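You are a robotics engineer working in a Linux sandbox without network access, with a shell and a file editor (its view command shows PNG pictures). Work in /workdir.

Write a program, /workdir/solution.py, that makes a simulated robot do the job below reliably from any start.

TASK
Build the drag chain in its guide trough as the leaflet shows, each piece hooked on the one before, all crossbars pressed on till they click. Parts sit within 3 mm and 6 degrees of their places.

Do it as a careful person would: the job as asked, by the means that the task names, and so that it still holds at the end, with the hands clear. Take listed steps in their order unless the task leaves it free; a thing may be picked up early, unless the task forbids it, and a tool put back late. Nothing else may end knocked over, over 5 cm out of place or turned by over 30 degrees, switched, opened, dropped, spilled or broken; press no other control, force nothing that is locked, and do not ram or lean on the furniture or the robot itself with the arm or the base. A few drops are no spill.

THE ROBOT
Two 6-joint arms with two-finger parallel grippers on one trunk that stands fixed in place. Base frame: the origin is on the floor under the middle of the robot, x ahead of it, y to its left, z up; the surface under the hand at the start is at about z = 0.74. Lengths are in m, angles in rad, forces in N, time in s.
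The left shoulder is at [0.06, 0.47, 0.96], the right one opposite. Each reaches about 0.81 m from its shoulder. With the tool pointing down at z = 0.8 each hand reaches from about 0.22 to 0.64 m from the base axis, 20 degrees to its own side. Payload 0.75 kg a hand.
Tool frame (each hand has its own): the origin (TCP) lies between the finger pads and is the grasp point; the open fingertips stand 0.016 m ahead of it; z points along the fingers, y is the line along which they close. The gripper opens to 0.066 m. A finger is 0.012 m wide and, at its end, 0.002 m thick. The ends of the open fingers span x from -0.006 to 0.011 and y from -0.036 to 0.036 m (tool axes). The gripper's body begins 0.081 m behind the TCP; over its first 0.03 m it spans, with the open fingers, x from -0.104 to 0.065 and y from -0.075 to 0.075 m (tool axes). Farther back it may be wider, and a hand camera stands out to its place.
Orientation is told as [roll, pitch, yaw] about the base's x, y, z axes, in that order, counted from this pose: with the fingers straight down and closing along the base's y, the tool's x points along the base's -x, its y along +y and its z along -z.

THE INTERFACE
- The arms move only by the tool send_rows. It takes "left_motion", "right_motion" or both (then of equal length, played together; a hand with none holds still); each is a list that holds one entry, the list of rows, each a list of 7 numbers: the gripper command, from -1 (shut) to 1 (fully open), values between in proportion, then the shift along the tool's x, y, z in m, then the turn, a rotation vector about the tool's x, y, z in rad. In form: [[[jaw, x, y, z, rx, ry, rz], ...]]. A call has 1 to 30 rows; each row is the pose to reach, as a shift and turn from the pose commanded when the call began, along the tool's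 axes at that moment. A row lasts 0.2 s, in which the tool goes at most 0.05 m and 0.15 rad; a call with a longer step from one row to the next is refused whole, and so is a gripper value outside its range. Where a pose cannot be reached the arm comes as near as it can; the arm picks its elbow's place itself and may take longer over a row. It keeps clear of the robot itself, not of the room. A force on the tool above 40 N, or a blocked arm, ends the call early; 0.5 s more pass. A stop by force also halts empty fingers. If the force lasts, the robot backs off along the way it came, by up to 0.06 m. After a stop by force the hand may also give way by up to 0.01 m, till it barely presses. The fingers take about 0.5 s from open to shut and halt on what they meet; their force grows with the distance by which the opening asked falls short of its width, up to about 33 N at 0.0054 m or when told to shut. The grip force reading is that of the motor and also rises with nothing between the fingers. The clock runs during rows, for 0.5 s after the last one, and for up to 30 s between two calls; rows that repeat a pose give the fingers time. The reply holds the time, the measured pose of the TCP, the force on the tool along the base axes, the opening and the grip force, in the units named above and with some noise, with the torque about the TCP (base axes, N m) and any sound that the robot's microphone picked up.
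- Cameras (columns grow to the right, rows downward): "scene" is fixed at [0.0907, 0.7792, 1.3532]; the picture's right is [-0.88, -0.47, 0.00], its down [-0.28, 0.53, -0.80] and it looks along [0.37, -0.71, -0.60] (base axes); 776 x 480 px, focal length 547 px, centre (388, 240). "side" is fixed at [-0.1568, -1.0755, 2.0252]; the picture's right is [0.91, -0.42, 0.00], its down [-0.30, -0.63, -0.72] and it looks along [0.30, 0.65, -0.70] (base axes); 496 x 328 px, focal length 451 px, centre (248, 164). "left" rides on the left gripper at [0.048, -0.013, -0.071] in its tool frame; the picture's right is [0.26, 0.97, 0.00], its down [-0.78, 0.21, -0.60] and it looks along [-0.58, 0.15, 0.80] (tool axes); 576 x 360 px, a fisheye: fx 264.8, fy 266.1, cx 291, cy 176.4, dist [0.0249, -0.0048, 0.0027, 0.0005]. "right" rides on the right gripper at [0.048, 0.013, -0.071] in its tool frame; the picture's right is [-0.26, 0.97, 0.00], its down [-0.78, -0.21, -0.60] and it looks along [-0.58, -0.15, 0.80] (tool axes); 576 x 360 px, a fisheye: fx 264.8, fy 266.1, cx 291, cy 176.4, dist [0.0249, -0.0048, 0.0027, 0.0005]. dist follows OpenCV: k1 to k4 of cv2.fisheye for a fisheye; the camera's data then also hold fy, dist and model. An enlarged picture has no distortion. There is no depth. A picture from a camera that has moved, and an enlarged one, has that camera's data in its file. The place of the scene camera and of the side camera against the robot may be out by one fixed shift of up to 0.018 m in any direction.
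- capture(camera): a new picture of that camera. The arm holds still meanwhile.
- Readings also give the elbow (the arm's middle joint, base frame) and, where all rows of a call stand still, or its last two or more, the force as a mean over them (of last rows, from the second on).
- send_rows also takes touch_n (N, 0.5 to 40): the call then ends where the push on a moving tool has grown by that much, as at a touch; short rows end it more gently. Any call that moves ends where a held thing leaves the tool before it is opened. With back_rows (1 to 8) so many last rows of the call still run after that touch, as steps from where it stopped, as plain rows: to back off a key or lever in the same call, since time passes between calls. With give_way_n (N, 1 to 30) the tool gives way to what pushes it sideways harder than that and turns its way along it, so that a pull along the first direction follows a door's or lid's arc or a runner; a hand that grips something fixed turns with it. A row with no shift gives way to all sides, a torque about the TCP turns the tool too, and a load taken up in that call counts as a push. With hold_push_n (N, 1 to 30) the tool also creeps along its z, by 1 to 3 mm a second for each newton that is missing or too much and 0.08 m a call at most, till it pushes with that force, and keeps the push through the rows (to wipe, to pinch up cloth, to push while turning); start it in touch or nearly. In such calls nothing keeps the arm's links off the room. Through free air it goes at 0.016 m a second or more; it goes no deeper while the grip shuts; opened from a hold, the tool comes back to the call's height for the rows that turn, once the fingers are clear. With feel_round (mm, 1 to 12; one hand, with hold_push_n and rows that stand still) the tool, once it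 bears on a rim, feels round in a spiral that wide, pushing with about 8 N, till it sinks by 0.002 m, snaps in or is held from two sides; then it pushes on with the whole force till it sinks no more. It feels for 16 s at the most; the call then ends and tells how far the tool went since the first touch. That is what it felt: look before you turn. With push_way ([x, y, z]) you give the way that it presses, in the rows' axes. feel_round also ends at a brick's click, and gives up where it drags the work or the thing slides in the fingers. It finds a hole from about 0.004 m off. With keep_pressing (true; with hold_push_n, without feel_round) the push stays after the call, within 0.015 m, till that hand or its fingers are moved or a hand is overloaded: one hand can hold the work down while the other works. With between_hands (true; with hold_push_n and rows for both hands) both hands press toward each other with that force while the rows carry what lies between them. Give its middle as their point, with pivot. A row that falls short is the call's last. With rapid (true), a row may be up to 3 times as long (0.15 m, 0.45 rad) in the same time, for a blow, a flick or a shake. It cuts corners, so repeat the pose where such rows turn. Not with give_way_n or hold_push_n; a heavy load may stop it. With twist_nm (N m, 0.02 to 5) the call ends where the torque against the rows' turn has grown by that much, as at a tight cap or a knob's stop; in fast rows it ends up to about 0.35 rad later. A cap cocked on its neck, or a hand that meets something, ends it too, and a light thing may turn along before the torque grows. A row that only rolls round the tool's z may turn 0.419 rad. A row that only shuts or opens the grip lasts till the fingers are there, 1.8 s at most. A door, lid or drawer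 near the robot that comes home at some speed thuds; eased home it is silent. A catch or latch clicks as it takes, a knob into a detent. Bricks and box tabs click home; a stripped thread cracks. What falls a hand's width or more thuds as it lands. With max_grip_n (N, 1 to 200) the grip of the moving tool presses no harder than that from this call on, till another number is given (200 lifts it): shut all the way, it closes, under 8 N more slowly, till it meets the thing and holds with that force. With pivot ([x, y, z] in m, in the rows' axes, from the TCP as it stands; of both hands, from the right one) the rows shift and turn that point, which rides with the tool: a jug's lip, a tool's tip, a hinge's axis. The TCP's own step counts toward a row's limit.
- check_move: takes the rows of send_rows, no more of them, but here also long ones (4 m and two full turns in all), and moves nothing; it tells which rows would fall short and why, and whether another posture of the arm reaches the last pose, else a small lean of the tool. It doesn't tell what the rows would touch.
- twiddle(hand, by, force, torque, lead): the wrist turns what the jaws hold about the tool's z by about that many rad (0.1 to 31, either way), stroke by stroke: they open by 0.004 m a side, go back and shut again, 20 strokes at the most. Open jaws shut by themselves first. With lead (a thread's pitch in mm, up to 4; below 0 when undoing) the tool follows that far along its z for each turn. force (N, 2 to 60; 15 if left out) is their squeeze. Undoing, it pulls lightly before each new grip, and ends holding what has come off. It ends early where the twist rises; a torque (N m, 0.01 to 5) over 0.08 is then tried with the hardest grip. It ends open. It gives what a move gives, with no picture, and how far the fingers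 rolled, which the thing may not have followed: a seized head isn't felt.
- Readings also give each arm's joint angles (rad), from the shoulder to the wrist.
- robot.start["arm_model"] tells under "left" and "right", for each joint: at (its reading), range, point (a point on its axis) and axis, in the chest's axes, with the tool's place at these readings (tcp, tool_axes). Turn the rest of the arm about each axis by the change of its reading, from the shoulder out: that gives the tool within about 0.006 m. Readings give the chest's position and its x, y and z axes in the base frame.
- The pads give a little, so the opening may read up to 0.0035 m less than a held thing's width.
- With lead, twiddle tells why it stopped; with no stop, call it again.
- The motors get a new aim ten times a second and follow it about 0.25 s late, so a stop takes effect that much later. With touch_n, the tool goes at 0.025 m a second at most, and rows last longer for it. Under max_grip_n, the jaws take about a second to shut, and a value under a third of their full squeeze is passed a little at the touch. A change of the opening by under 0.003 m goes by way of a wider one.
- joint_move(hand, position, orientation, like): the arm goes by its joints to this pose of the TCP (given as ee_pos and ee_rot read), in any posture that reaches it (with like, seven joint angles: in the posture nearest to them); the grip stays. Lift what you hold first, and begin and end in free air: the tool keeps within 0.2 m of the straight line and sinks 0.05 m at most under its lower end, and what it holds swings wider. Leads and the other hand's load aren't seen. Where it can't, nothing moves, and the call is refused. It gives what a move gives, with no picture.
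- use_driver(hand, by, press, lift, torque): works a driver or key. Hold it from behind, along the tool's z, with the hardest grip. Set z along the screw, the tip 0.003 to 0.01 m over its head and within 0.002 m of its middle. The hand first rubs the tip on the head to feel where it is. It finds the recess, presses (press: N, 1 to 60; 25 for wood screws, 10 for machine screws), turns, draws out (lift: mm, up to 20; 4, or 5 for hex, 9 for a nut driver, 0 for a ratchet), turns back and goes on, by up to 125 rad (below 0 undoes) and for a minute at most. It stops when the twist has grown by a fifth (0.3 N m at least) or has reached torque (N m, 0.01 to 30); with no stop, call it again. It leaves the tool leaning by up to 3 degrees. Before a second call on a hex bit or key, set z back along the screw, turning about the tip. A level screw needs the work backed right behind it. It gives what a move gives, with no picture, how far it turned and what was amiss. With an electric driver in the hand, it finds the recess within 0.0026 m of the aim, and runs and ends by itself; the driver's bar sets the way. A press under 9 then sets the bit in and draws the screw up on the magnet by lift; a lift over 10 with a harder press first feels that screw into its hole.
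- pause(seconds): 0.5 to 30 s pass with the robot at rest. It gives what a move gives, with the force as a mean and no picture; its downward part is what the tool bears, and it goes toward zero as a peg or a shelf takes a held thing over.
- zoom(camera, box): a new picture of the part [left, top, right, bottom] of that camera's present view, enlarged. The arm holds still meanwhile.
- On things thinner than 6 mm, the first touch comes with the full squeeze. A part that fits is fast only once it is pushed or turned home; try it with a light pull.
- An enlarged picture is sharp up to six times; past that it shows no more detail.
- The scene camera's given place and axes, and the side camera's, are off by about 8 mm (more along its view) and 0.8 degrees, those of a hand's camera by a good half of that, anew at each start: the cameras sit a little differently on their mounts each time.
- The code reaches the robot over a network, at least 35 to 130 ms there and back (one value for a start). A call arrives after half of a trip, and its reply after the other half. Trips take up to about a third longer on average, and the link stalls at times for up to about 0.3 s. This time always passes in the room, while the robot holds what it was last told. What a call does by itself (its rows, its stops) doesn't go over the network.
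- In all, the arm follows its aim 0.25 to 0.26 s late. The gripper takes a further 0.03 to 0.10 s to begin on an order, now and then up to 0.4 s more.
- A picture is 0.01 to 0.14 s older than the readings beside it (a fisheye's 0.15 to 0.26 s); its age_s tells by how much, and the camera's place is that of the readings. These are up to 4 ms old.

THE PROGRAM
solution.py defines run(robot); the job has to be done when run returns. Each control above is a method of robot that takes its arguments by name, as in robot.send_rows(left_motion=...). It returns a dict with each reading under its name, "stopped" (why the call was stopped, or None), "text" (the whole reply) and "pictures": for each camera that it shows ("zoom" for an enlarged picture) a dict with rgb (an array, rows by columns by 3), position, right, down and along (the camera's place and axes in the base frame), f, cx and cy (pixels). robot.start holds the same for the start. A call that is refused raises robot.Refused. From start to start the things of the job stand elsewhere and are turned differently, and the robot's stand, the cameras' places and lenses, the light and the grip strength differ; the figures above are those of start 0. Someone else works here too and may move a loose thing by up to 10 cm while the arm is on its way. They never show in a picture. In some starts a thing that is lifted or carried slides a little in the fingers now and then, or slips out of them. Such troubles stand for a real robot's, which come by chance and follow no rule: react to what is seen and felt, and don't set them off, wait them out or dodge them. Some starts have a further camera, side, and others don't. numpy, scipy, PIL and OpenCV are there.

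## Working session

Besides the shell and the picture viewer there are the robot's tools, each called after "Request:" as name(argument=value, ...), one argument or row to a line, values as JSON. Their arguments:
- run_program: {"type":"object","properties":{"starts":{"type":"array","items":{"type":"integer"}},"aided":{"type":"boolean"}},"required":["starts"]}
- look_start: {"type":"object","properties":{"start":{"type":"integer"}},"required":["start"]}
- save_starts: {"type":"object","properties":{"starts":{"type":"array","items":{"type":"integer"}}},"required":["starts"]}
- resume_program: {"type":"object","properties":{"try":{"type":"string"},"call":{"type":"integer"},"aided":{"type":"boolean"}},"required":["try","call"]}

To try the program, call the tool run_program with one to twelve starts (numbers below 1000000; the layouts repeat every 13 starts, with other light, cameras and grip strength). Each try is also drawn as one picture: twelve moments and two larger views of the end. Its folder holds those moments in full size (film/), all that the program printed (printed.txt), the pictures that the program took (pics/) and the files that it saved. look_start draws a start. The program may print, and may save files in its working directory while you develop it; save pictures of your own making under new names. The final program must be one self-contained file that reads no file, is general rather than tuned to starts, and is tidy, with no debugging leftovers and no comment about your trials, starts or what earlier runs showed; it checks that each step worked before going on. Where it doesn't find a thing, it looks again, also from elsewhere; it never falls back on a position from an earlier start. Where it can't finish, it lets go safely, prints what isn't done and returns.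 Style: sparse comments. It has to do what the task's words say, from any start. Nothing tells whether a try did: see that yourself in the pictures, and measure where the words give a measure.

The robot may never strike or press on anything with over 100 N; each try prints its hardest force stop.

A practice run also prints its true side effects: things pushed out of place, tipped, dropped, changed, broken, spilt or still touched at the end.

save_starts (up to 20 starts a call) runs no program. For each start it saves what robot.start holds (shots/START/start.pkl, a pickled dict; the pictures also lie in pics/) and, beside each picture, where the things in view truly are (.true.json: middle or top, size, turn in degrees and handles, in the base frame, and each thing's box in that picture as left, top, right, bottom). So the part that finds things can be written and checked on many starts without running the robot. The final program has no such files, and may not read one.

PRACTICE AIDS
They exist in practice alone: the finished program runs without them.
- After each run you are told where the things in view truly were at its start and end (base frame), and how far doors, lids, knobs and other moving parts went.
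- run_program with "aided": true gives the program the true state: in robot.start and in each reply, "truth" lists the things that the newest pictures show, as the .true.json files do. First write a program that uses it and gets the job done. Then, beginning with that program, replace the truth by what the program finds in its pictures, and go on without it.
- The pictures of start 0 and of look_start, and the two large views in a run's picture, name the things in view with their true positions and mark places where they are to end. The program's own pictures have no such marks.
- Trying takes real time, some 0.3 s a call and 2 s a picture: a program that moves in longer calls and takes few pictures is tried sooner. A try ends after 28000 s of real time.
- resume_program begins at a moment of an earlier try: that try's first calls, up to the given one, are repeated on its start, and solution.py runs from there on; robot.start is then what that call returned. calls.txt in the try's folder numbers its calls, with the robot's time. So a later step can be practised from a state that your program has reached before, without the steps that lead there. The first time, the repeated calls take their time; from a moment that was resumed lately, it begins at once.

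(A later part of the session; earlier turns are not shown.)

Request:
run_program(
  starts=[214,215,216,217,218,219,220,221,222,223],
)

```text
start 214: the program ran to its end; ended at 857 s after 590 calls; force stops 0; side effects: none; picture: runs/039_start214/film.png
truly, at the start (base frame, m): blue anchor bracket middle [0.532, -0.023, 0.767], turned -87.0 degrees; orange end bracket middle [0.559, -0.118, 0.767], turned -175.0 degrees; loose chain link middle [0.301, 0.152, 0.767], turned 159.0 degrees; loose chain link middle [0.425, 0.2, 0.767], turned -95.0 degrees; loose chain link middle [0.557, 0.233, 0.767], turned -26.0 degrees; loose chain link middle [0.301, -0.458, 0.767], turned -7.0 degrees; loose chain link middle [0.282, -0.29, 0.767], turned -82.0 degrees; loose chain link middle [0.587, -0.438, 0.764], turned -8.0 degrees; white crossbar middle [0.42, 0.28, 0.755], turned -124.0 degrees; white crossbar middle [0.501, 0.065, 0.76], turned -12.0 degrees; white crossbar middle [0.316, -0.002, 0.76], turned -25.0 degrees; white crossbar middle [0.509, -0.364, 0.76], turned -11.0 degrees; white crossbar middle [0.376, -0.235, 0.76], turned -176.0 degrees; white crossbar middle [0.37, -0.468, 0.76], turned 11.0 degrees; guide trough middle [0.432, -0.115, 0.76], turned -90.0 degrees; chain kit board middle [0.42, -0.115, 0.745], turned -90.0 degrees
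truly, at the end (base frame, m): blue anchor bracket middle [0.431, 0.058, 0.773], turned -90.0 degrees; orange end bracket middle [0.431, -0.292, 0.773], turned -90.0 degrees; loose chain link middle [0.431, -0.192, 0.773], turned -90.0 degrees; loose chain link middle [0.431, 0.007, 0.773], turned -90.0 degrees; loose chain link middle [0.431, -0.241, 0.773], turned -90.0 degrees; loose chain link middle [0.431, -0.043, 0.773], turned -90.0 degrees; loose chain link middle [0.431, -0.142, 0.773], turned -90.0 degrees; loose chain link middle [0.431, -0.092, 0.773], turned -90.0 degrees; white crossbar middle [0.431, 0.007, 0.782], turned 90.0 degrees; white crossbar middle [0.431, -0.241, 0.782], turned 90.0 degrees; white crossbar middle [0.431, -0.092, 0.782], turned 90.0 degrees; white crossbar middle [0.431, -0.043, 0.782], turned 90.0 degrees; white crossbar middle [0.431, -0.192, 0.782], turned 90.0 degrees; white crossbar middle [0.431, -0.142, 0.782], turned 89.0 degrees; green wiping cloth middle [0.408, 0.468, 0.759], its own corners [[0.382, 0.537, 0.741], [0.32, 0.457, 0.759], [0.358, 0.43, 0.759], [0.47, 0.551, 0.741]], 28% lying open; yellow wiping cloth middle [0.642, 0.465, 0.756], its own corners [[0.552, 0.446, 0.752], [0.586, 0.372, 0.741], [0.685, 0.382, 0.742], [0.669, 0.564, 0.741]], 36% lying open
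The chain is built and every crossbar has clicked.

start 215: the program ran to its end; ended at 837 s after 567 calls; force stops 0; side effects: none; picture: runs/039_start215/film.png
truly, at the start (base frame, m): blue anchor bracket middle [0.591, 0.231, 0.767], turned -113.0 degrees; orange end bracket middle [0.595, -0.016, 0.767], turned -133.0 degrees; loose chain link middle [0.377, 0.432, 0.766], turned 119.0 degrees; loose chain link middle [0.464, 0.393, 0.767], turned -90.0 degrees; loose chain link middle [0.546, 0.43, 0.766], turned 75.0 degrees; loose chain link middle [0.334, -0.255, 0.767], turned 44.0 degrees; loose chain link middle [0.451, -0.363, 0.765], turned -103.0 degrees; loose chain link middle [0.599, -0.369, 0.764], turned -6.0 degrees; white crossbar middle [0.346, -0.034, 0.76], turned -100.0 degrees; white crossbar middle [0.32, 0.103, 0.755], turned -80.0 degrees; white crossbar middle [0.367, 0.233, 0.76], turned -15.0 degrees; white crossbar middle [0.419, -0.153, 0.76], turned -18.0 degrees; white crossbar middle [0.599, -0.161, 0.76], turned -136.0 degrees; white crossbar middle [0.321, 0.215, 0.76], turned -3.0 degrees; chain kit board middle [0.47, 0.035, 0.745], turned -90.0 degrees; guide trough middle [0.482, 0.035, 0.76], turned -90.0 degrees
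truly, at the end (base frame, m): blue anchor bracket middle [0.482, 0.209, 0.773], turned -90.0 degrees; orange end bracket middle [0.483, -0.142, 0.773], turned -90.0 degrees; loose chain link middle [0.483, 0.107, 0.773], turned -90.0 degrees; loose chain link middle [0.483, 0.057, 0.773], turned -90.0 degrees; loose chain link middle [0.482, 0.157, 0.773], turned -90.0 degrees; loose chain link middle [0.484, 0.008, 0.773], turned -90.0 degrees; loose chain link middle [0.483, -0.042, 0.773], turned -90.0 degrees; loose chain link middle [0.483, -0.092, 0.773], turned -90.0 degrees; white crossbar middle [0.484, 0.008, 0.782], turned -90.0 degrees; white crossbar middle [0.483, 0.057, 0.782], turned 90.0 degrees; white crossbar middle [0.482, 0.157, 0.782], turned 91.0 degrees; white crossbar middle [0.483, -0.042, 0.782], turned 90.0 degrees; white crossbar middle [0.483, -0.092, 0.782], turned -90.0 degrees; white crossbar middle [0.483, 0.107, 0.782], turned 90.0 degrees; green wiping cloth middle [0.458, 0.618, 0.759], its own corners [[0.432, 0.687, 0.741], [0.37, 0.607, 0.759], [0.408, 0.58, 0.759], [0.52, 0.701, 0.741]], 28% lying open; short black tube middle [0.589, -0.58, 0.802], turned -90.0 degrees
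The chain is built and every crossbar has clicked.

start 216: the program ran to its end; ended at 933 s after 613 calls; force stops 0; side effects: none; picture: runs/039_start216/film.png
truly, at the start (base frame, m): blue anchor bracket middle [0.328, 0.158, 0.767], turned 96.0 degrees; orange end bracket middle [0.611, -0.174, 0.767], turned 77.0 degrees; loose chain link middle [0.596, 0.126, 0.767], turned -19.0 degrees; loose chain link middle [0.58, -0.022, 0.767], turned -32.0 degrees; loose chain link middle [0.639, 0.24, 0.764], turned -163.0 degrees; loose chain link middle [0.363, -0.444, 0.767], turned -78.0 degrees; loose chain link middle [0.521, -0.449, 0.767], turned 156.0 degrees; loose chain link middle [0.656, -0.372, 0.76], turned -23.0 degrees; white crossbar middle [0.395, 0.33, 0.755], turned -67.0 degrees; white crossbar middle [0.537, 0.225, 0.76], turned -165.0 degrees; white crossbar middle [0.4, 0.116, 0.76], turned 0.0 degrees; white crossbar middle [0.402, -0.232, 0.76], turned -115.0 degrees; white crossbar middle [0.492, -0.349, 0.76], turned -161.0 degrees; white crossbar middle [0.355, -0.289, 0.76], turned -116.0 degrees; guide trough middle [0.482, -0.065, 0.76], turned -90.0 degrees; chain kit board middle [0.47, -0.065, 0.745], turned -90.0 degrees
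truly, at the end (base frame, m): blue anchor bracket middle [0.483, 0.108, 0.773], turned -90.0 degrees; orange end bracket middle [0.484, -0.243, 0.773], turned -90.0 degrees; loose chain link middle [0.482, 0.006, 0.773], turned -90.0 degrees; loose chain link middle [0.483, 0.056, 0.773], turned -90.0 degrees; loose chain link middle [0.484, -0.193, 0.773], turned -90.0 degrees; loose chain link middle [0.483, -0.043, 0.773], turned -90.0 degrees; loose chain link middle [0.483, -0.093, 0.773], turned -90.0 degrees; loose chain link middle [0.484, -0.143, 0.773], turned -90.0 degrees; white crossbar middle [0.483, 0.056, 0.782], turned -90.0 degrees; white crossbar middle [0.482, 0.006, 0.782], turned -90.0 degrees; white crossbar middle [0.484, -0.193, 0.782], turned -90.0 degrees; white crossbar middle [0.483, -0.093, 0.782], turned 90.0 degrees; white crossbar middle [0.483, -0.043, 0.782], turned 90.0 degrees; white crossbar middle [0.484, -0.143, 0.782], turned -90.0 degrees; green wiping cloth middle [0.458, 0.518, 0.759], its own corners [[0.433, 0.587, 0.741], [0.37, 0.507, 0.759], [0.408, 0.48, 0.759], [0.521, 0.6, 0.741]], 28% lying open; short black tube middle [0.589, -0.68, 0.802], turned -90.0 degrees
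The chain is built and every crossbar has clicked.

start 217: the program ran to its end; ended at 1180 s after 756 calls; force stops 0; side effects: none; picture: runs/039_start217/film.png
truly, at the start (base frame, m): blue anchor bracket middle [0.583, 0.098, 0.767], turned 122.0 degrees; orange end bracket middle [0.591, -0.141, 0.767], turned -57.0 degrees; loose chain link middle [0.376, 0.451, 0.763], turned -43.0 degrees; loose chain link middle [0.477, 0.388, 0.767], turned -91.0 degrees; loose chain link middle [0.577, 0.281, 0.767], turned -114.0 degrees; loose chain link middle [0.329, -0.213, 0.767], turned -82.0 degrees; loose chain link middle [0.665, -0.308, 0.757], turned -90.0 degrees; loose chain link middle [0.467, -0.33, 0.767], turned 56.0 degrees; white crossbar middle [0.306, 0.172, 0.755], turned 27.0 degrees; white crossbar middle [0.305, 0.289, 0.75], turned 11.0 degrees; white crossbar middle [0.368, -0.128, 0.76], turned -150.0 degrees; white crossbar middle [0.375, 0.11, 0.76], turned 98.0 degrees; white crossbar middle [0.298, -0.051, 0.747], turned -163.0 degrees; white crossbar middle [0.296, 0.044, 0.75], turned 166.0 degrees; chain kit board middle [0.47, 0.035, 0.745], turned -90.0 degrees; guide trough middle [0.482, 0.035, 0.76], turned -90.0 degrees
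truly, at the end (base frame, m): blue anchor bracket middle [0.482, 0.209, 0.773], turned -90.0 degrees; orange end bracket middle [0.483, -0.144, 0.773], turned -90.0 degrees; loose chain link middle [0.482, 0.056, 0.773], turned -90.0 degrees; loose chain link middle [0.482, 0.157, 0.773], turned -90.0 degrees; loose chain link middle [0.482, 0.107, 0.773], turned -90.0 degrees; loose chain link middle [0.483, -0.044, 0.773], turned -90.0 degrees; loose chain link middle [0.482, -0.094, 0.773], turned -90.0 degrees; loose chain link middle [0.483, 0.006, 0.773], turned -90.0 degrees; white crossbar middle [0.483, 0.006, 0.782], turned -90.0 degrees; white crossbar middle [0.482, -0.094, 0.782], turned 90.0 degrees; white crossbar middle [0.482, 0.056, 0.782], turned 90.0 degrees; white crossbar middle [0.482, 0.157, 0.782], turned -90.0 degrees; white crossbar middle [0.483, -0.044, 0.782], turned 90.0 degrees; white crossbar middle [0.482, 0.107, 0.782], turned -90.0 degrees; green wiping cloth middle [0.458, 0.618, 0.759], its own corners [[0.433, 0.687, 0.741], [0.37, 0.607, 0.759], [0.408, 0.58, 0.759], [0.521, 0.7, 0.741]], 28% lying open; short black tube middle [0.589, -0.58, 0.802], turned -90.0 degrees
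The chain is built and every crossbar has clicked.

start 218: the program ran to its end; ended at 1050 s after 680 calls; force stops 0; side effects: none; picture: runs/039_start218/film.png
truly, at the start (base frame, m): blue anchor bracket middle [0.591, 0.21, 0.767], turned -173.0 degrees; orange end bracket middle [0.633, 0.0, 0.765], turned 85.0 degrees; loose chain link middle [0.582, 0.313, 0.767], turned -11.0 degrees; loose chain link middle [0.386, 0.234, 0.767], turned 8.0 degrees; loose chain link middle [0.543, 0.436, 0.765], turned -60.0 degrees; loose chain link middle [0.381, -0.233, 0.767], turned 64.0 degrees; loose chain link middle [0.583, -0.163, 0.767], turned -81.0 degrees; loose chain link middle [0.48, -0.366, 0.764], turned 90.0 degrees; white crossbar middle [0.627, 0.136, 0.755], turned -68.0 degrees; white crossbar middle [0.318, 0.341, 0.76], turned -162.0 degrees; white crossbar middle [0.396, -0.091, 0.76], turned 129.0 degrees; white crossbar middle [0.381, -0.026, 0.76], turned -87.0 degrees; white crossbar middle [0.315, -0.374, 0.747], turned 74.0 degrees; white crossbar middle [0.315, -0.231, 0.757], turned -163.0 degrees; chain kit board middle [0.47, 0.035, 0.745], turned -90.0 degrees; guide trough middle [0.482, 0.035, 0.76], turned -90.0 degrees
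truly, at the end (base frame, m): blue anchor bracket middle [0.483, 0.208, 0.773], turned -90.0 degrees; orange end bracket middle [0.483, -0.144, 0.773], turned -90.0 degrees; loose chain link middle [0.483, 0.056, 0.773], turned -90.0 degrees; loose chain link middle [0.483, 0.157, 0.773], turned -90.0 degrees; loose chain link middle [0.483, 0.106, 0.773], turned -90.0 degrees; loose chain link middle [0.482, -0.044, 0.773], turned -90.0 degrees; loose chain link middle [0.483, -0.094, 0.773], turned -90.0 degrees; loose chain link middle [0.483, 0.006, 0.773], turned -90.0 degrees; white crossbar middle [0.483, -0.094, 0.782], turned 91.0 degrees; white crossbar middle [0.483, 0.157, 0.782], turned 90.0 degrees; white crossbar middle [0.483, 0.056, 0.782], turned -90.0 degrees; white crossbar middle [0.483, 0.106, 0.782], turned -90.0 degrees; white crossbar middle [0.482, -0.044, 0.782], turned 90.0 degrees; white crossbar middle [0.483, 0.006, 0.782], turned -90.0 degrees; green wiping cloth middle [0.458, 0.618, 0.759], its own corners [[0.433, 0.687, 0.741], [0.37, 0.607, 0.759], [0.408, 0.58, 0.759], [0.521, 0.7, 0.741]], 28% lying open; short black tube middle [0.589, -0.58, 0.802], turned -90.0 degrees
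The chain is built and every crossbar has clicked.

start 219: the program ran to its end; ended at 1071 s after 694 calls; force stops 0; side effects: none; picture: runs/039_start219/film.png
truly, at the start (base frame, m): blue anchor bracket middle [0.566, -0.048, 0.767], turned 90.0 degrees; orange end bracket middle [0.57, -0.167, 0.767], turned 81.0 degrees; loose chain link middle [0.344, 0.264, 0.767], turned 24.0 degrees; loose chain link middle [0.615, 0.165, 0.767], turned 37.0 degrees; loose chain link middle [0.539, 0.296, 0.763], turned 174.0 degrees; loose chain link middle [0.337, -0.419, 0.767], turned 30.0 degrees; loose chain link middle [0.494, -0.396, 0.767], turned 9.0 degrees; loose chain link middle [0.615, -0.44, 0.767], turned 43.0 degrees; white crossbar middle [0.327, -0.032, 0.76], turned -123.0 degrees; white crossbar middle [0.308, 0.054, 0.755], turned 56.0 degrees; white crossbar middle [0.327, -0.285, 0.76], turned -67.0 degrees; white crossbar middle [0.636, -0.318, 0.755], turned 35.0 degrees; white crossbar middle [0.4, -0.274, 0.76], turned 82.0 degrees; white crossbar middle [0.55, -0.323, 0.76], turned 29.0 degrees; guide trough middle [0.482, -0.115, 0.76], turned -90.0 degrees; chain kit board middle [0.47, -0.115, 0.745], turned -90.0 degrees
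truly, at the end (base frame, m): blue anchor bracket middle [0.481, 0.057, 0.773], turned -90.0 degrees; orange end bracket middle [0.481, -0.293, 0.773], turned -90.0 degrees; loose chain link middle [0.481, 0.006, 0.773], turned -90.0 degrees; loose chain link middle [0.481, -0.243, 0.773], turned -90.0 degrees; loose chain link middle [0.481, -0.194, 0.773], turned -90.0 degrees; loose chain link middle [0.481, -0.144, 0.773], turned -90.0 degrees; loose chain link middle [0.481, -0.044, 0.773], turned -90.0 degrees; loose chain link middle [0.48, -0.094, 0.773], turned -90.0 degrees; white crossbar middle [0.481, -0.044, 0.782], turned -90.0 degrees; white crossbar middle [0.481, 0.006, 0.782], turned -90.0 degrees; white crossbar middle [0.481, -0.194, 0.782], turned -91.0 degrees; white crossbar middle [0.481, -0.243, 0.782], turned -90.0 degrees; white crossbar middle [0.481, -0.144, 0.782], turned -90.0 degrees; white crossbar middle [0.48, -0.094, 0.782], turned -90.0 degrees; green wiping cloth middle [0.458, 0.468, 0.759], its own corners [[0.433, 0.537, 0.741], [0.37, 0.457, 0.759], [0.408, 0.43, 0.759], [0.521, 0.55, 0.741]], 28% lying open; yellow wiping cloth middle [0.692, 0.464, 0.756], its own corners [[0.602, 0.446, 0.752], [0.637, 0.372, 0.741], [0.735, 0.382, 0.742], [0.719, 0.564, 0.741]], 36% lying open
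The chain is built and every crossbar has clicked.

start 220: the program ran to its end; ended at 871 s after 591 calls; force stops 0; side effects: none; picture: runs/039_start220/film.png
truly, at the start (base frame, m): blue anchor bracket middle [0.58, -0.151, 0.767], turned 7.0 degrees; orange end bracket middle [0.606, -0.237, 0.767], turned -170.0 degrees; loose chain link middle [0.586, 0.099, 0.767], turned 87.0 degrees; loose chain link middle [0.483, 0.304, 0.767], turned 86.0 degrees; loose chain link middle [0.66, 0.254, 0.76], turned -58.0 degrees; loose chain link middle [0.435, -0.417, 0.767], turned -128.0 degrees; loose chain link middle [0.368, -0.271, 0.767], turned 134.0 degrees; loose chain link middle [0.639, -0.448, 0.764], turned 165.0 degrees; white crossbar middle [0.35, 0.301, 0.76], turned -179.0 degrees; white crossbar middle [0.391, 0.163, 0.76], turned -173.0 degrees; white crossbar middle [0.293, 0.114, 0.75], turned -174.0 degrees; white crossbar middle [0.384, -0.003, 0.76], turned 101.0 degrees; white crossbar middle [0.329, -0.136, 0.76], turned -132.0 degrees; white crossbar middle [0.314, -0.187, 0.755], turned -102.0 degrees; guide trough middle [0.482, -0.065, 0.76], turned -90.0 degrees; chain kit board middle [0.47, -0.065, 0.745], turned -90.0 degrees
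truly, at the end (base frame, m): blue anchor bracket middle [0.482, 0.108, 0.773], turned -90.0 degrees; orange end bracket middle [0.483, -0.243, 0.773], turned -90.0 degrees; loose chain link middle [0.483, -0.193, 0.773], turned -90.0 degrees; loose chain link middle [0.482, 0.056, 0.773], turned -90.0 degrees; loose chain link middle [0.483, -0.143, 0.773], turned -90.0 degrees; loose chain link middle [0.483, -0.093, 0.773], turned -90.0 degrees; loose chain link middle [0.482, -0.044, 0.773], turned -90.0 degrees; loose chain link middle [0.482, 0.006, 0.773], turned -90.0 degrees; white crossbar middle [0.482, 0.006, 0.782], turned 90.0 degrees; white crossbar middle [0.482, 0.056, 0.782], turned -90.0 degrees; white crossbar middle [0.483, -0.193, 0.782], turned 90.0 degrees; white crossbar middle [0.483, -0.093, 0.782], turned 90.0 degrees; white crossbar middle [0.483, -0.143, 0.782], turned 90.0 degrees; white crossbar middle [0.482, -0.044, 0.782], turned 90.0 degrees; green wiping cloth middle [0.458, 0.518, 0.759], its own corners [[0.433, 0.587, 0.741], [0.37, 0.507, 0.759], [0.408, 0.48, 0.759], [0.521, 0.6, 0.741]], 28% lying open; short black tube middle [0.589, -0.68, 0.802], turned -90.0 degrees
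The chain is built and every crossbar has clicked.

start 221: the program ran to its end; ended at 935 s after 613 calls; force stops 0; side effects: none; picture: runs/039_start221/film.png
truly, at the start (base frame, m): blue anchor bracket middle [0.542, 0.108, 0.767], turned -53.0 degrees; orange end bracket middle [0.544, -0.024, 0.767], turned -86.0 degrees; loose chain link middle [0.318, 0.312, 0.767], turned 50.0 degrees; loose chain link middle [0.448, 0.332, 0.767], turned -41.0 degrees; loose chain link middle [0.561, 0.397, 0.767], turned -126.0 degrees; loose chain link middle [0.309, -0.367, 0.764], turned -179.0 degrees; loose chain link middle [0.34, -0.186, 0.767], turned -176.0 degrees; loose chain link middle [0.467, -0.295, 0.767], turned 42.0 degrees; white crossbar middle [0.364, 0.193, 0.76], turned -164.0 degrees; white crossbar middle [0.362, 0.451, 0.75], turned -49.0 degrees; white crossbar middle [0.329, -0.088, 0.76], turned -98.0 degrees; white crossbar middle [0.274, 0.2, 0.76], turned -21.0 degrees; white crossbar middle [0.574, -0.189, 0.755], turned -93.0 degrees; white crossbar middle [0.607, -0.256, 0.747], turned -178.0 degrees; guide trough middle [0.432, 0.035, 0.76], turned -90.0 degrees; chain kit board middle [0.42, 0.035, 0.745], turned -90.0 degrees
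truly, at the end (base frame, m): blue anchor bracket middle [0.432, 0.208, 0.773], turned -90.0 degrees; orange end bracket middle [0.431, -0.144, 0.773], turned -90.0 degrees; loose chain link middle [0.431, 0.055, 0.773], turned -90.0 degrees; loose chain link middle [0.432, 0.156, 0.773], turned -90.0 degrees; loose chain link middle [0.431, 0.106, 0.773], turned -90.0 degrees; loose chain link middle [0.431, -0.094, 0.773], turned -90.0 degrees; loose chain link middle [0.431, 0.006, 0.773], turned -90.0 degrees; loose chain link middle [0.431, -0.044, 0.773], turned -90.0 degrees; white crossbar middle [0.431, 0.106, 0.782], turned -90.0 degrees; white crossbar middle [0.431, 0.056, 0.782], turned 89.0 degrees; white crossbar middle [0.431, 0.006, 0.782], turned 90.0 degrees; white crossbar middle [0.432, 0.156, 0.782], turned -91.0 degrees; white crossbar middle [0.431, -0.044, 0.782], turned -91.0 degrees; white crossbar middle [0.431, -0.094, 0.782], turned 90.0 degrees; green wiping cloth middle [0.408, 0.618, 0.759], its own corners [[0.383, 0.687, 0.741], [0.32, 0.607, 0.759], [0.358, 0.58, 0.759], [0.471, 0.7, 0.741]], 28% lying open; short black tube middle [0.539, -0.58, 0.802], turned -90.0 degrees
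The chain is built and every crossbar has clicked.

start 222: the program ran to its end; ended at 833 s after 564 calls; force stops 0; side effects: none; picture: runs/039_start222/film.png
truly, at the start (base frame, m): blue anchor bracket middle [0.605, 0.098, 0.767], turned 9.0 degrees; orange end bracket middle [0.582, -0.055, 0.767], turned -92.0 degrees; loose chain link middle [0.338, 0.403, 0.767], turned -14.0 degrees; loose chain link middle [0.47, 0.329, 0.767], turned 15.0 degrees; loose chain link middle [0.617, 0.383, 0.767], turned -113.0 degrees; loose chain link middle [0.371, -0.219, 0.767], turned 143.0 degrees; loose chain link middle [0.559, -0.387, 0.762], turned 64.0 degrees; loose chain link middle [0.627, -0.268, 0.767], turned 164.0 degrees; white crossbar middle [0.383, 0.257, 0.76], turned 11.0 degrees; white crossbar middle [0.369, 0.193, 0.76], turned 59.0 degrees; white crossbar middle [0.559, 0.225, 0.76], turned -65.0 degrees; white crossbar middle [0.397, 0.11, 0.76], turned 62.0 degrees; white crossbar middle [0.625, -0.139, 0.755], turned -89.0 degrees; white crossbar middle [0.404, -0.132, 0.76], turned -54.0 degrees; chain kit board middle [0.47, 0.035, 0.745], turned -90.0 degrees; guide trough middle [0.482, 0.035, 0.76], turned -90.0 degrees
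truly, at the end (base frame, m): blue anchor bracket middle [0.481, 0.208, 0.773], turned -90.0 degrees; orange end bracket middle [0.482, -0.142, 0.773], turned -89.0 degrees; loose chain link middle [0.481, 0.107, 0.773], turned -89.0 degrees; loose chain link middle [0.481, 0.157, 0.773], turned -89.0 degrees; loose chain link middle [0.481, 0.057, 0.773], turned -89.0 degrees; loose chain link middle [0.482, -0.042, 0.773], turned -89.0 degrees; loose chain link middle [0.482, 0.008, 0.773], turned -89.0 degrees; loose chain link middle [0.482, -0.092, 0.773], turned -89.0 degrees; white crossbar middle [0.481, 0.107, 0.782], turned -89.0 degrees; white crossbar middle [0.482, 0.008, 0.782], turned -89.0 degrees; white crossbar middle [0.481, 0.057, 0.782], turned -89.0 degrees; white crossbar middle [0.481, 0.157, 0.782], turned -89.0 degrees; white crossbar middle [0.482, -0.092, 0.782], turned 90.0 degrees; white crossbar middle [0.482, -0.042, 0.782], turned 91.0 degrees; green wiping cloth middle [0.458, 0.618, 0.759], its own corners [[0.432, 0.687, 0.741], [0.37, 0.607, 0.759], [0.408, 0.58, 0.759], [0.52, 0.701, 0.741]], 28% lying open; short black tube middle [0.589, -0.58, 0.802], turned -90.0 degrees
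The chain is built and every crossbar has clicked.

start 223: the program ran to its end; ended at 1038 s after 717 calls; force stops 0; side effects: none; picture: runs/039_start223/film.png
truly, at the start (base frame, m): blue anchor bracket middle [0.632, 0.199, 0.765], turned 84.0 degrees; orange end bracket middle [0.601, -0.042, 0.767], turned -149.0 degrees; loose chain link middle [0.371, 0.479, 0.767], turned 113.0 degrees; loose chain link middle [0.477, 0.45, 0.767], turned -178.0 degrees; loose chain link middle [0.681, 0.377, 0.757], turned 144.0 degrees; loose chain link middle [0.649, -0.205, 0.762], turned -35.0 degrees; loose chain link middle [0.474, -0.2, 0.767], turned -156.0 degrees; loose chain link middle [0.578, -0.327, 0.763], turned 78.0 degrees; white crossbar middle [0.367, -0.11, 0.76], turned 146.0 degrees; white crossbar middle [0.307, 0.073, 0.75], turned 176.0 degrees; white crossbar middle [0.336, 0.302, 0.76], turned 40.0 degrees; white crossbar middle [0.365, 0.173, 0.76], turned -162.0 degrees; white crossbar middle [0.42, -0.076, 0.76], turned 163.0 degrees; white crossbar middle [0.351, -0.172, 0.76], turned 80.0 degrees; guide trough middle [0.482, 0.085, 0.76], turned -90.0 degrees; chain kit board middle [0.47, 0.085, 0.745], turned -90.0 degrees
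truly, at the end (base frame, m): blue anchor bracket middle [0.482, 0.258, 0.773], turned -90.0 degrees; orange end bracket middle [0.483, -0.094, 0.773], turned -90.0 degrees; loose chain link middle [0.481, 0.156, 0.773], turned -90.0 degrees; loose chain link middle [0.482, 0.206, 0.773], turned -90.0 degrees; loose chain link middle [0.483, 0.006, 0.773], turned -90.0 degrees; loose chain link middle [0.483, -0.044, 0.773], turned -90.0 degrees; loose chain link middle [0.482, 0.056, 0.773], turned -90.0 degrees; loose chain link middle [0.482, 0.106, 0.773], turned -90.0 degrees; white crossbar middle [0.483, 0.006, 0.782], turned -90.0 degrees; white crossbar middle [0.481, 0.156, 0.782], turned -90.0 degrees; white crossbar middle [0.482, 0.106, 0.782], turned 90.0 degrees; white crossbar middle [0.482, 0.206, 0.782], turned -90.0 degrees; white crossbar middle [0.483, -0.044, 0.782], turned 90.0 degrees; white crossbar middle [0.482, 0.056, 0.782], turned 90.0 degrees; short black tube middle [0.589, -0.53, 0.802], turned -90.0 degrees; green wiping cloth middle [0.458, 0.668, 0.759], its own corners [[0.433, 0.737, 0.741], [0.37, 0.657, 0.759], [0.408, 0.63, 0.759], [0.521, 0.75, 0.741]], 28% lying open
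The chain is built and every crossbar has clicked.
```

```bash
cd /workdir && cmp solution.py dev/final_v25.py && echo same && ls runs | tail -15 && cat dev/t_slips.py
```

```text
same
037_start3096
038_start3039
038_start3048
038_start3062
038_start3096
039_start214
039_start215
039_start216
039_start217
039_start218
039_start219
039_start220
039_start221
039_start222
039_start223
import glob,json,os,sys,numpy as np,cv2
tiles=[]
for d in sorted(glob.glob(f'/workdir/runs/{sys.argv[1]}_*')):
    fs=sorted(glob.glob(d+'/pics/*_zoom.json'),key=lambda f:int(os.path.basename(f).split('_')[0]))
    J=[json.load(open(f)) for f in fs]
    far=np.array([j['position'][2]>0.965 and j['along'][2]<-0.87 for j in J])
    calls=[l.split() for l in open(d+'/calls.txt')]; z=[i for i,c in enumerate(calls) if c[-1]=='zoom']
    t=np.array([float(c[1]) for c in calls])
    out=[]
    for i in range(17,len(J)):
        dur=np.diff(t[z[i-1]:z[i]])
        if far[i] and 3<=len(dur) and (np.abs(dur[1:-1]-1.8)<0.21).any() and not (np.abs(dur[-2:]-2.0)<0.06)[-1]:
            out.append((int(calls[z[i]][0]),len(dur)))
            im=np.vstack([cv2.resize(cv2.imread(fs[k][:-5]+'.png'),(150,150)) for k in (i-1,i)])
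            cv2.putText(im,f'{d[-3:]}:{out[-1][0]}',(2,14),0,0.5,(0,255,255),1); tiles.append(im)
    print(d[-3:],out)
while len(tiles)%8: tiles.append(0*tiles[0])
cv2.imwrite('/workdir/pics/m0.png',np.vstack([np.hstack(tiles[i:i+8]) for i in range(0,len(tiles),8)]))
```

```bash
cd /workdir && for d in runs/039_*; do echo "== $d"; ls $d | tr '\n' ' '; echo; cat $d/printed.txt | tail -12; done
```

```text
== runs/039_start214
calls.txt film film.png pics printed.txt solution.py 
The chain is built and every crossbar has clicked.
== runs/039_start215
calls.txt film film.png pics printed.txt solution.py 
The chain is built and every crossbar has clicked.
== runs/039_start216
calls.txt film film.png pics printed.txt solution.py 
The chain is built and every crossbar has clicked.
== runs/039_start217
calls.txt film film.png pics printed.txt solution.py 
The chain is built and every crossbar has clicked.
== runs/039_start218
calls.txt film film.png pics printed.txt solution.py 
The chain is built and every crossbar has clicked.
== runs/039_start219
calls.txt film film.png pics printed.txt solution.py 
The chain is built and every crossbar has clicked.
== runs/039_start220
calls.txt film film.png pics printed.txt solution.py 
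The chain is built and every crossbar has clicked.
== runs/039_start221
calls.txt film film.png pics printed.txt solution.py 
The chain is built and every crossbar has clicked.
== runs/039_start222
calls.txt film film.png pics printed.txt solution.py 
The chain is built and every crossbar has clicked.
== runs/039_start223
calls.txt film film.png pics printed.txt solution.py 
The chain is built and every crossbar has clicked.
```

```bash
cd /workdir && python3 dev/t_slips.py 039; for d in runs/039_*; do echo -n "$d "; tail -1 $d/calls.txt; done
```

```text
214 []
215 []
216 []
217 [(427, 3), (747, 8)]
218 []
219 []
220 []
221 []
222 []
223 [(510, 3)]
runs/039_start214 590 856.9 s send_rows
runs/039_start215 567 836.9 s send_rows
runs/039_start216 613 932.9 s send_rows
runs/039_start217 756 1179.6 s send_rows
runs/039_start218 680 1049.8 s send_rows
runs/039_start219 694 1070.5 s send_rows
runs/039_start220 591 871.3 s send_rows
runs/039_start221 613 934.7 s send_rows
runs/039_start222 564 833.4 s send_rows
runs/039_start223 717 1037.6 s send_rows
```

View /workdir/runs/039_start217/film.png

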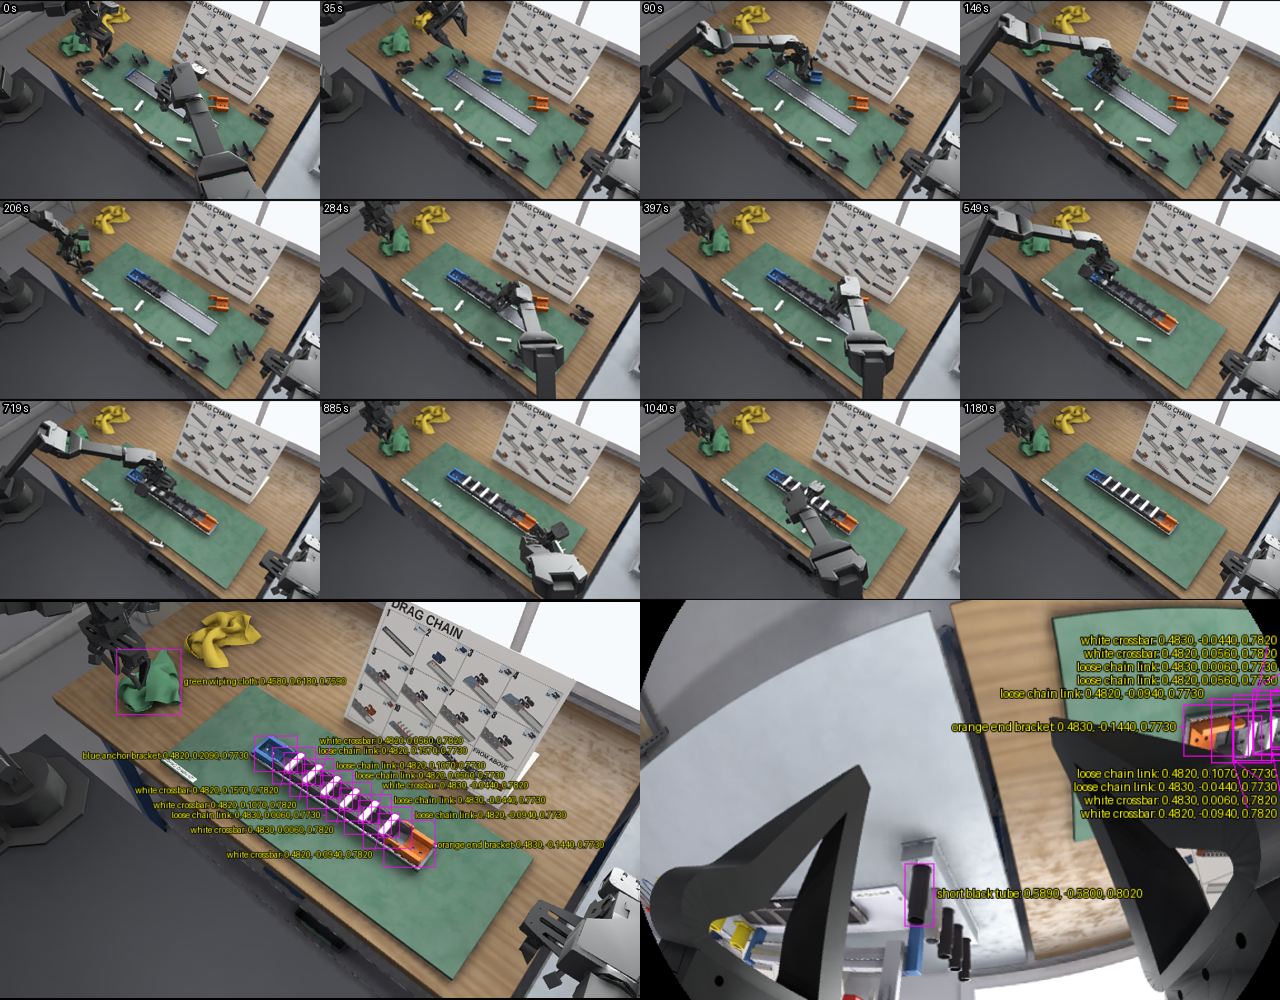

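View /workdir/pics/m0.png

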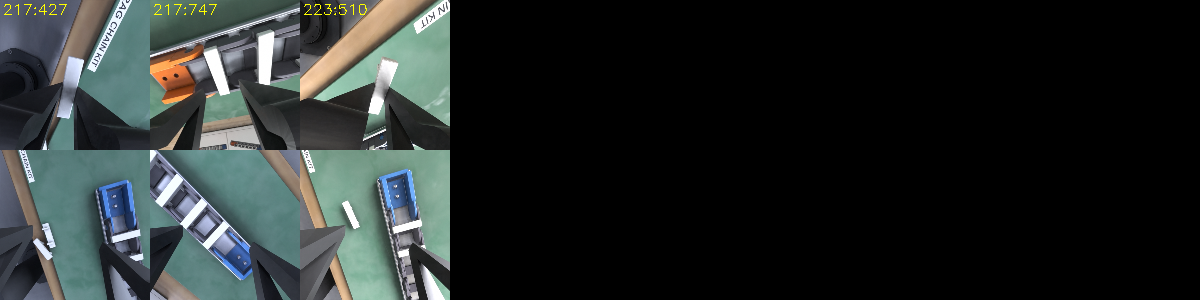

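```bash
cd /workdir && for d in runs/039_*; do cmp $d/solution.py solution.py && echo ok; done; grep -nE "open\(|imwrite|imread|pickle|truth|dbg|#D" solution.py; grep -c "#" solution.py; grep -nE "^(import|from) " solution.py; python3 -c "import ast;ast.parse(open('solution.py').read())"; grep -niE "start [0-9]|trial|earlier run" solution.py
```

```text
ok
ok
ok
ok
ok
ok
ok
ok
ok
ok
15
5:from contextlib import suppress
6:from copy import copy
7:from functools import cache, cached_property
8:from itertools import product, zip_longest
10:import cv2
11:import numpy as np
12:from scipy.spatial.transform import Rotation
```

```bash
cd /workdir && cat > dev/t_sheet.py <<'E'
import glob,os,sys,numpy as np,cv2
for s in sys.argv[1:]:
    d=f'/workdir/runs/039_start{s}'
    fs=sorted(glob.glob(d+'/pics/*_zoom.png'),key=lambda f:int(os.path.basename(f).split('_')[0]))
    print(s,len(fs))
    T=[]
    for i,f in enumerate(fs):
        im=cv2.resize(cv2.imread(f),(110,110),interpolation=cv2.INTER_AREA)
        cv2.putText(im,str(i),(2,12),0,0.4,(0,255,255),1);T.append(im)
    while len(T)%16:T.append(0*T[0])
    cv2.imwrite(f'/workdir/pics/sheet{s}.png',np.vstack([np.hstack(T[i:i+16]) for i in range(0,len(T),16)]))
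E
python3 dev/t_sheet.py 214 215 216 217 218 219 220 221 222 223
```

```text
214 132
215 127
216 134
217 166
218 143
219 148
220 127
221 138
222 123
223 156
```

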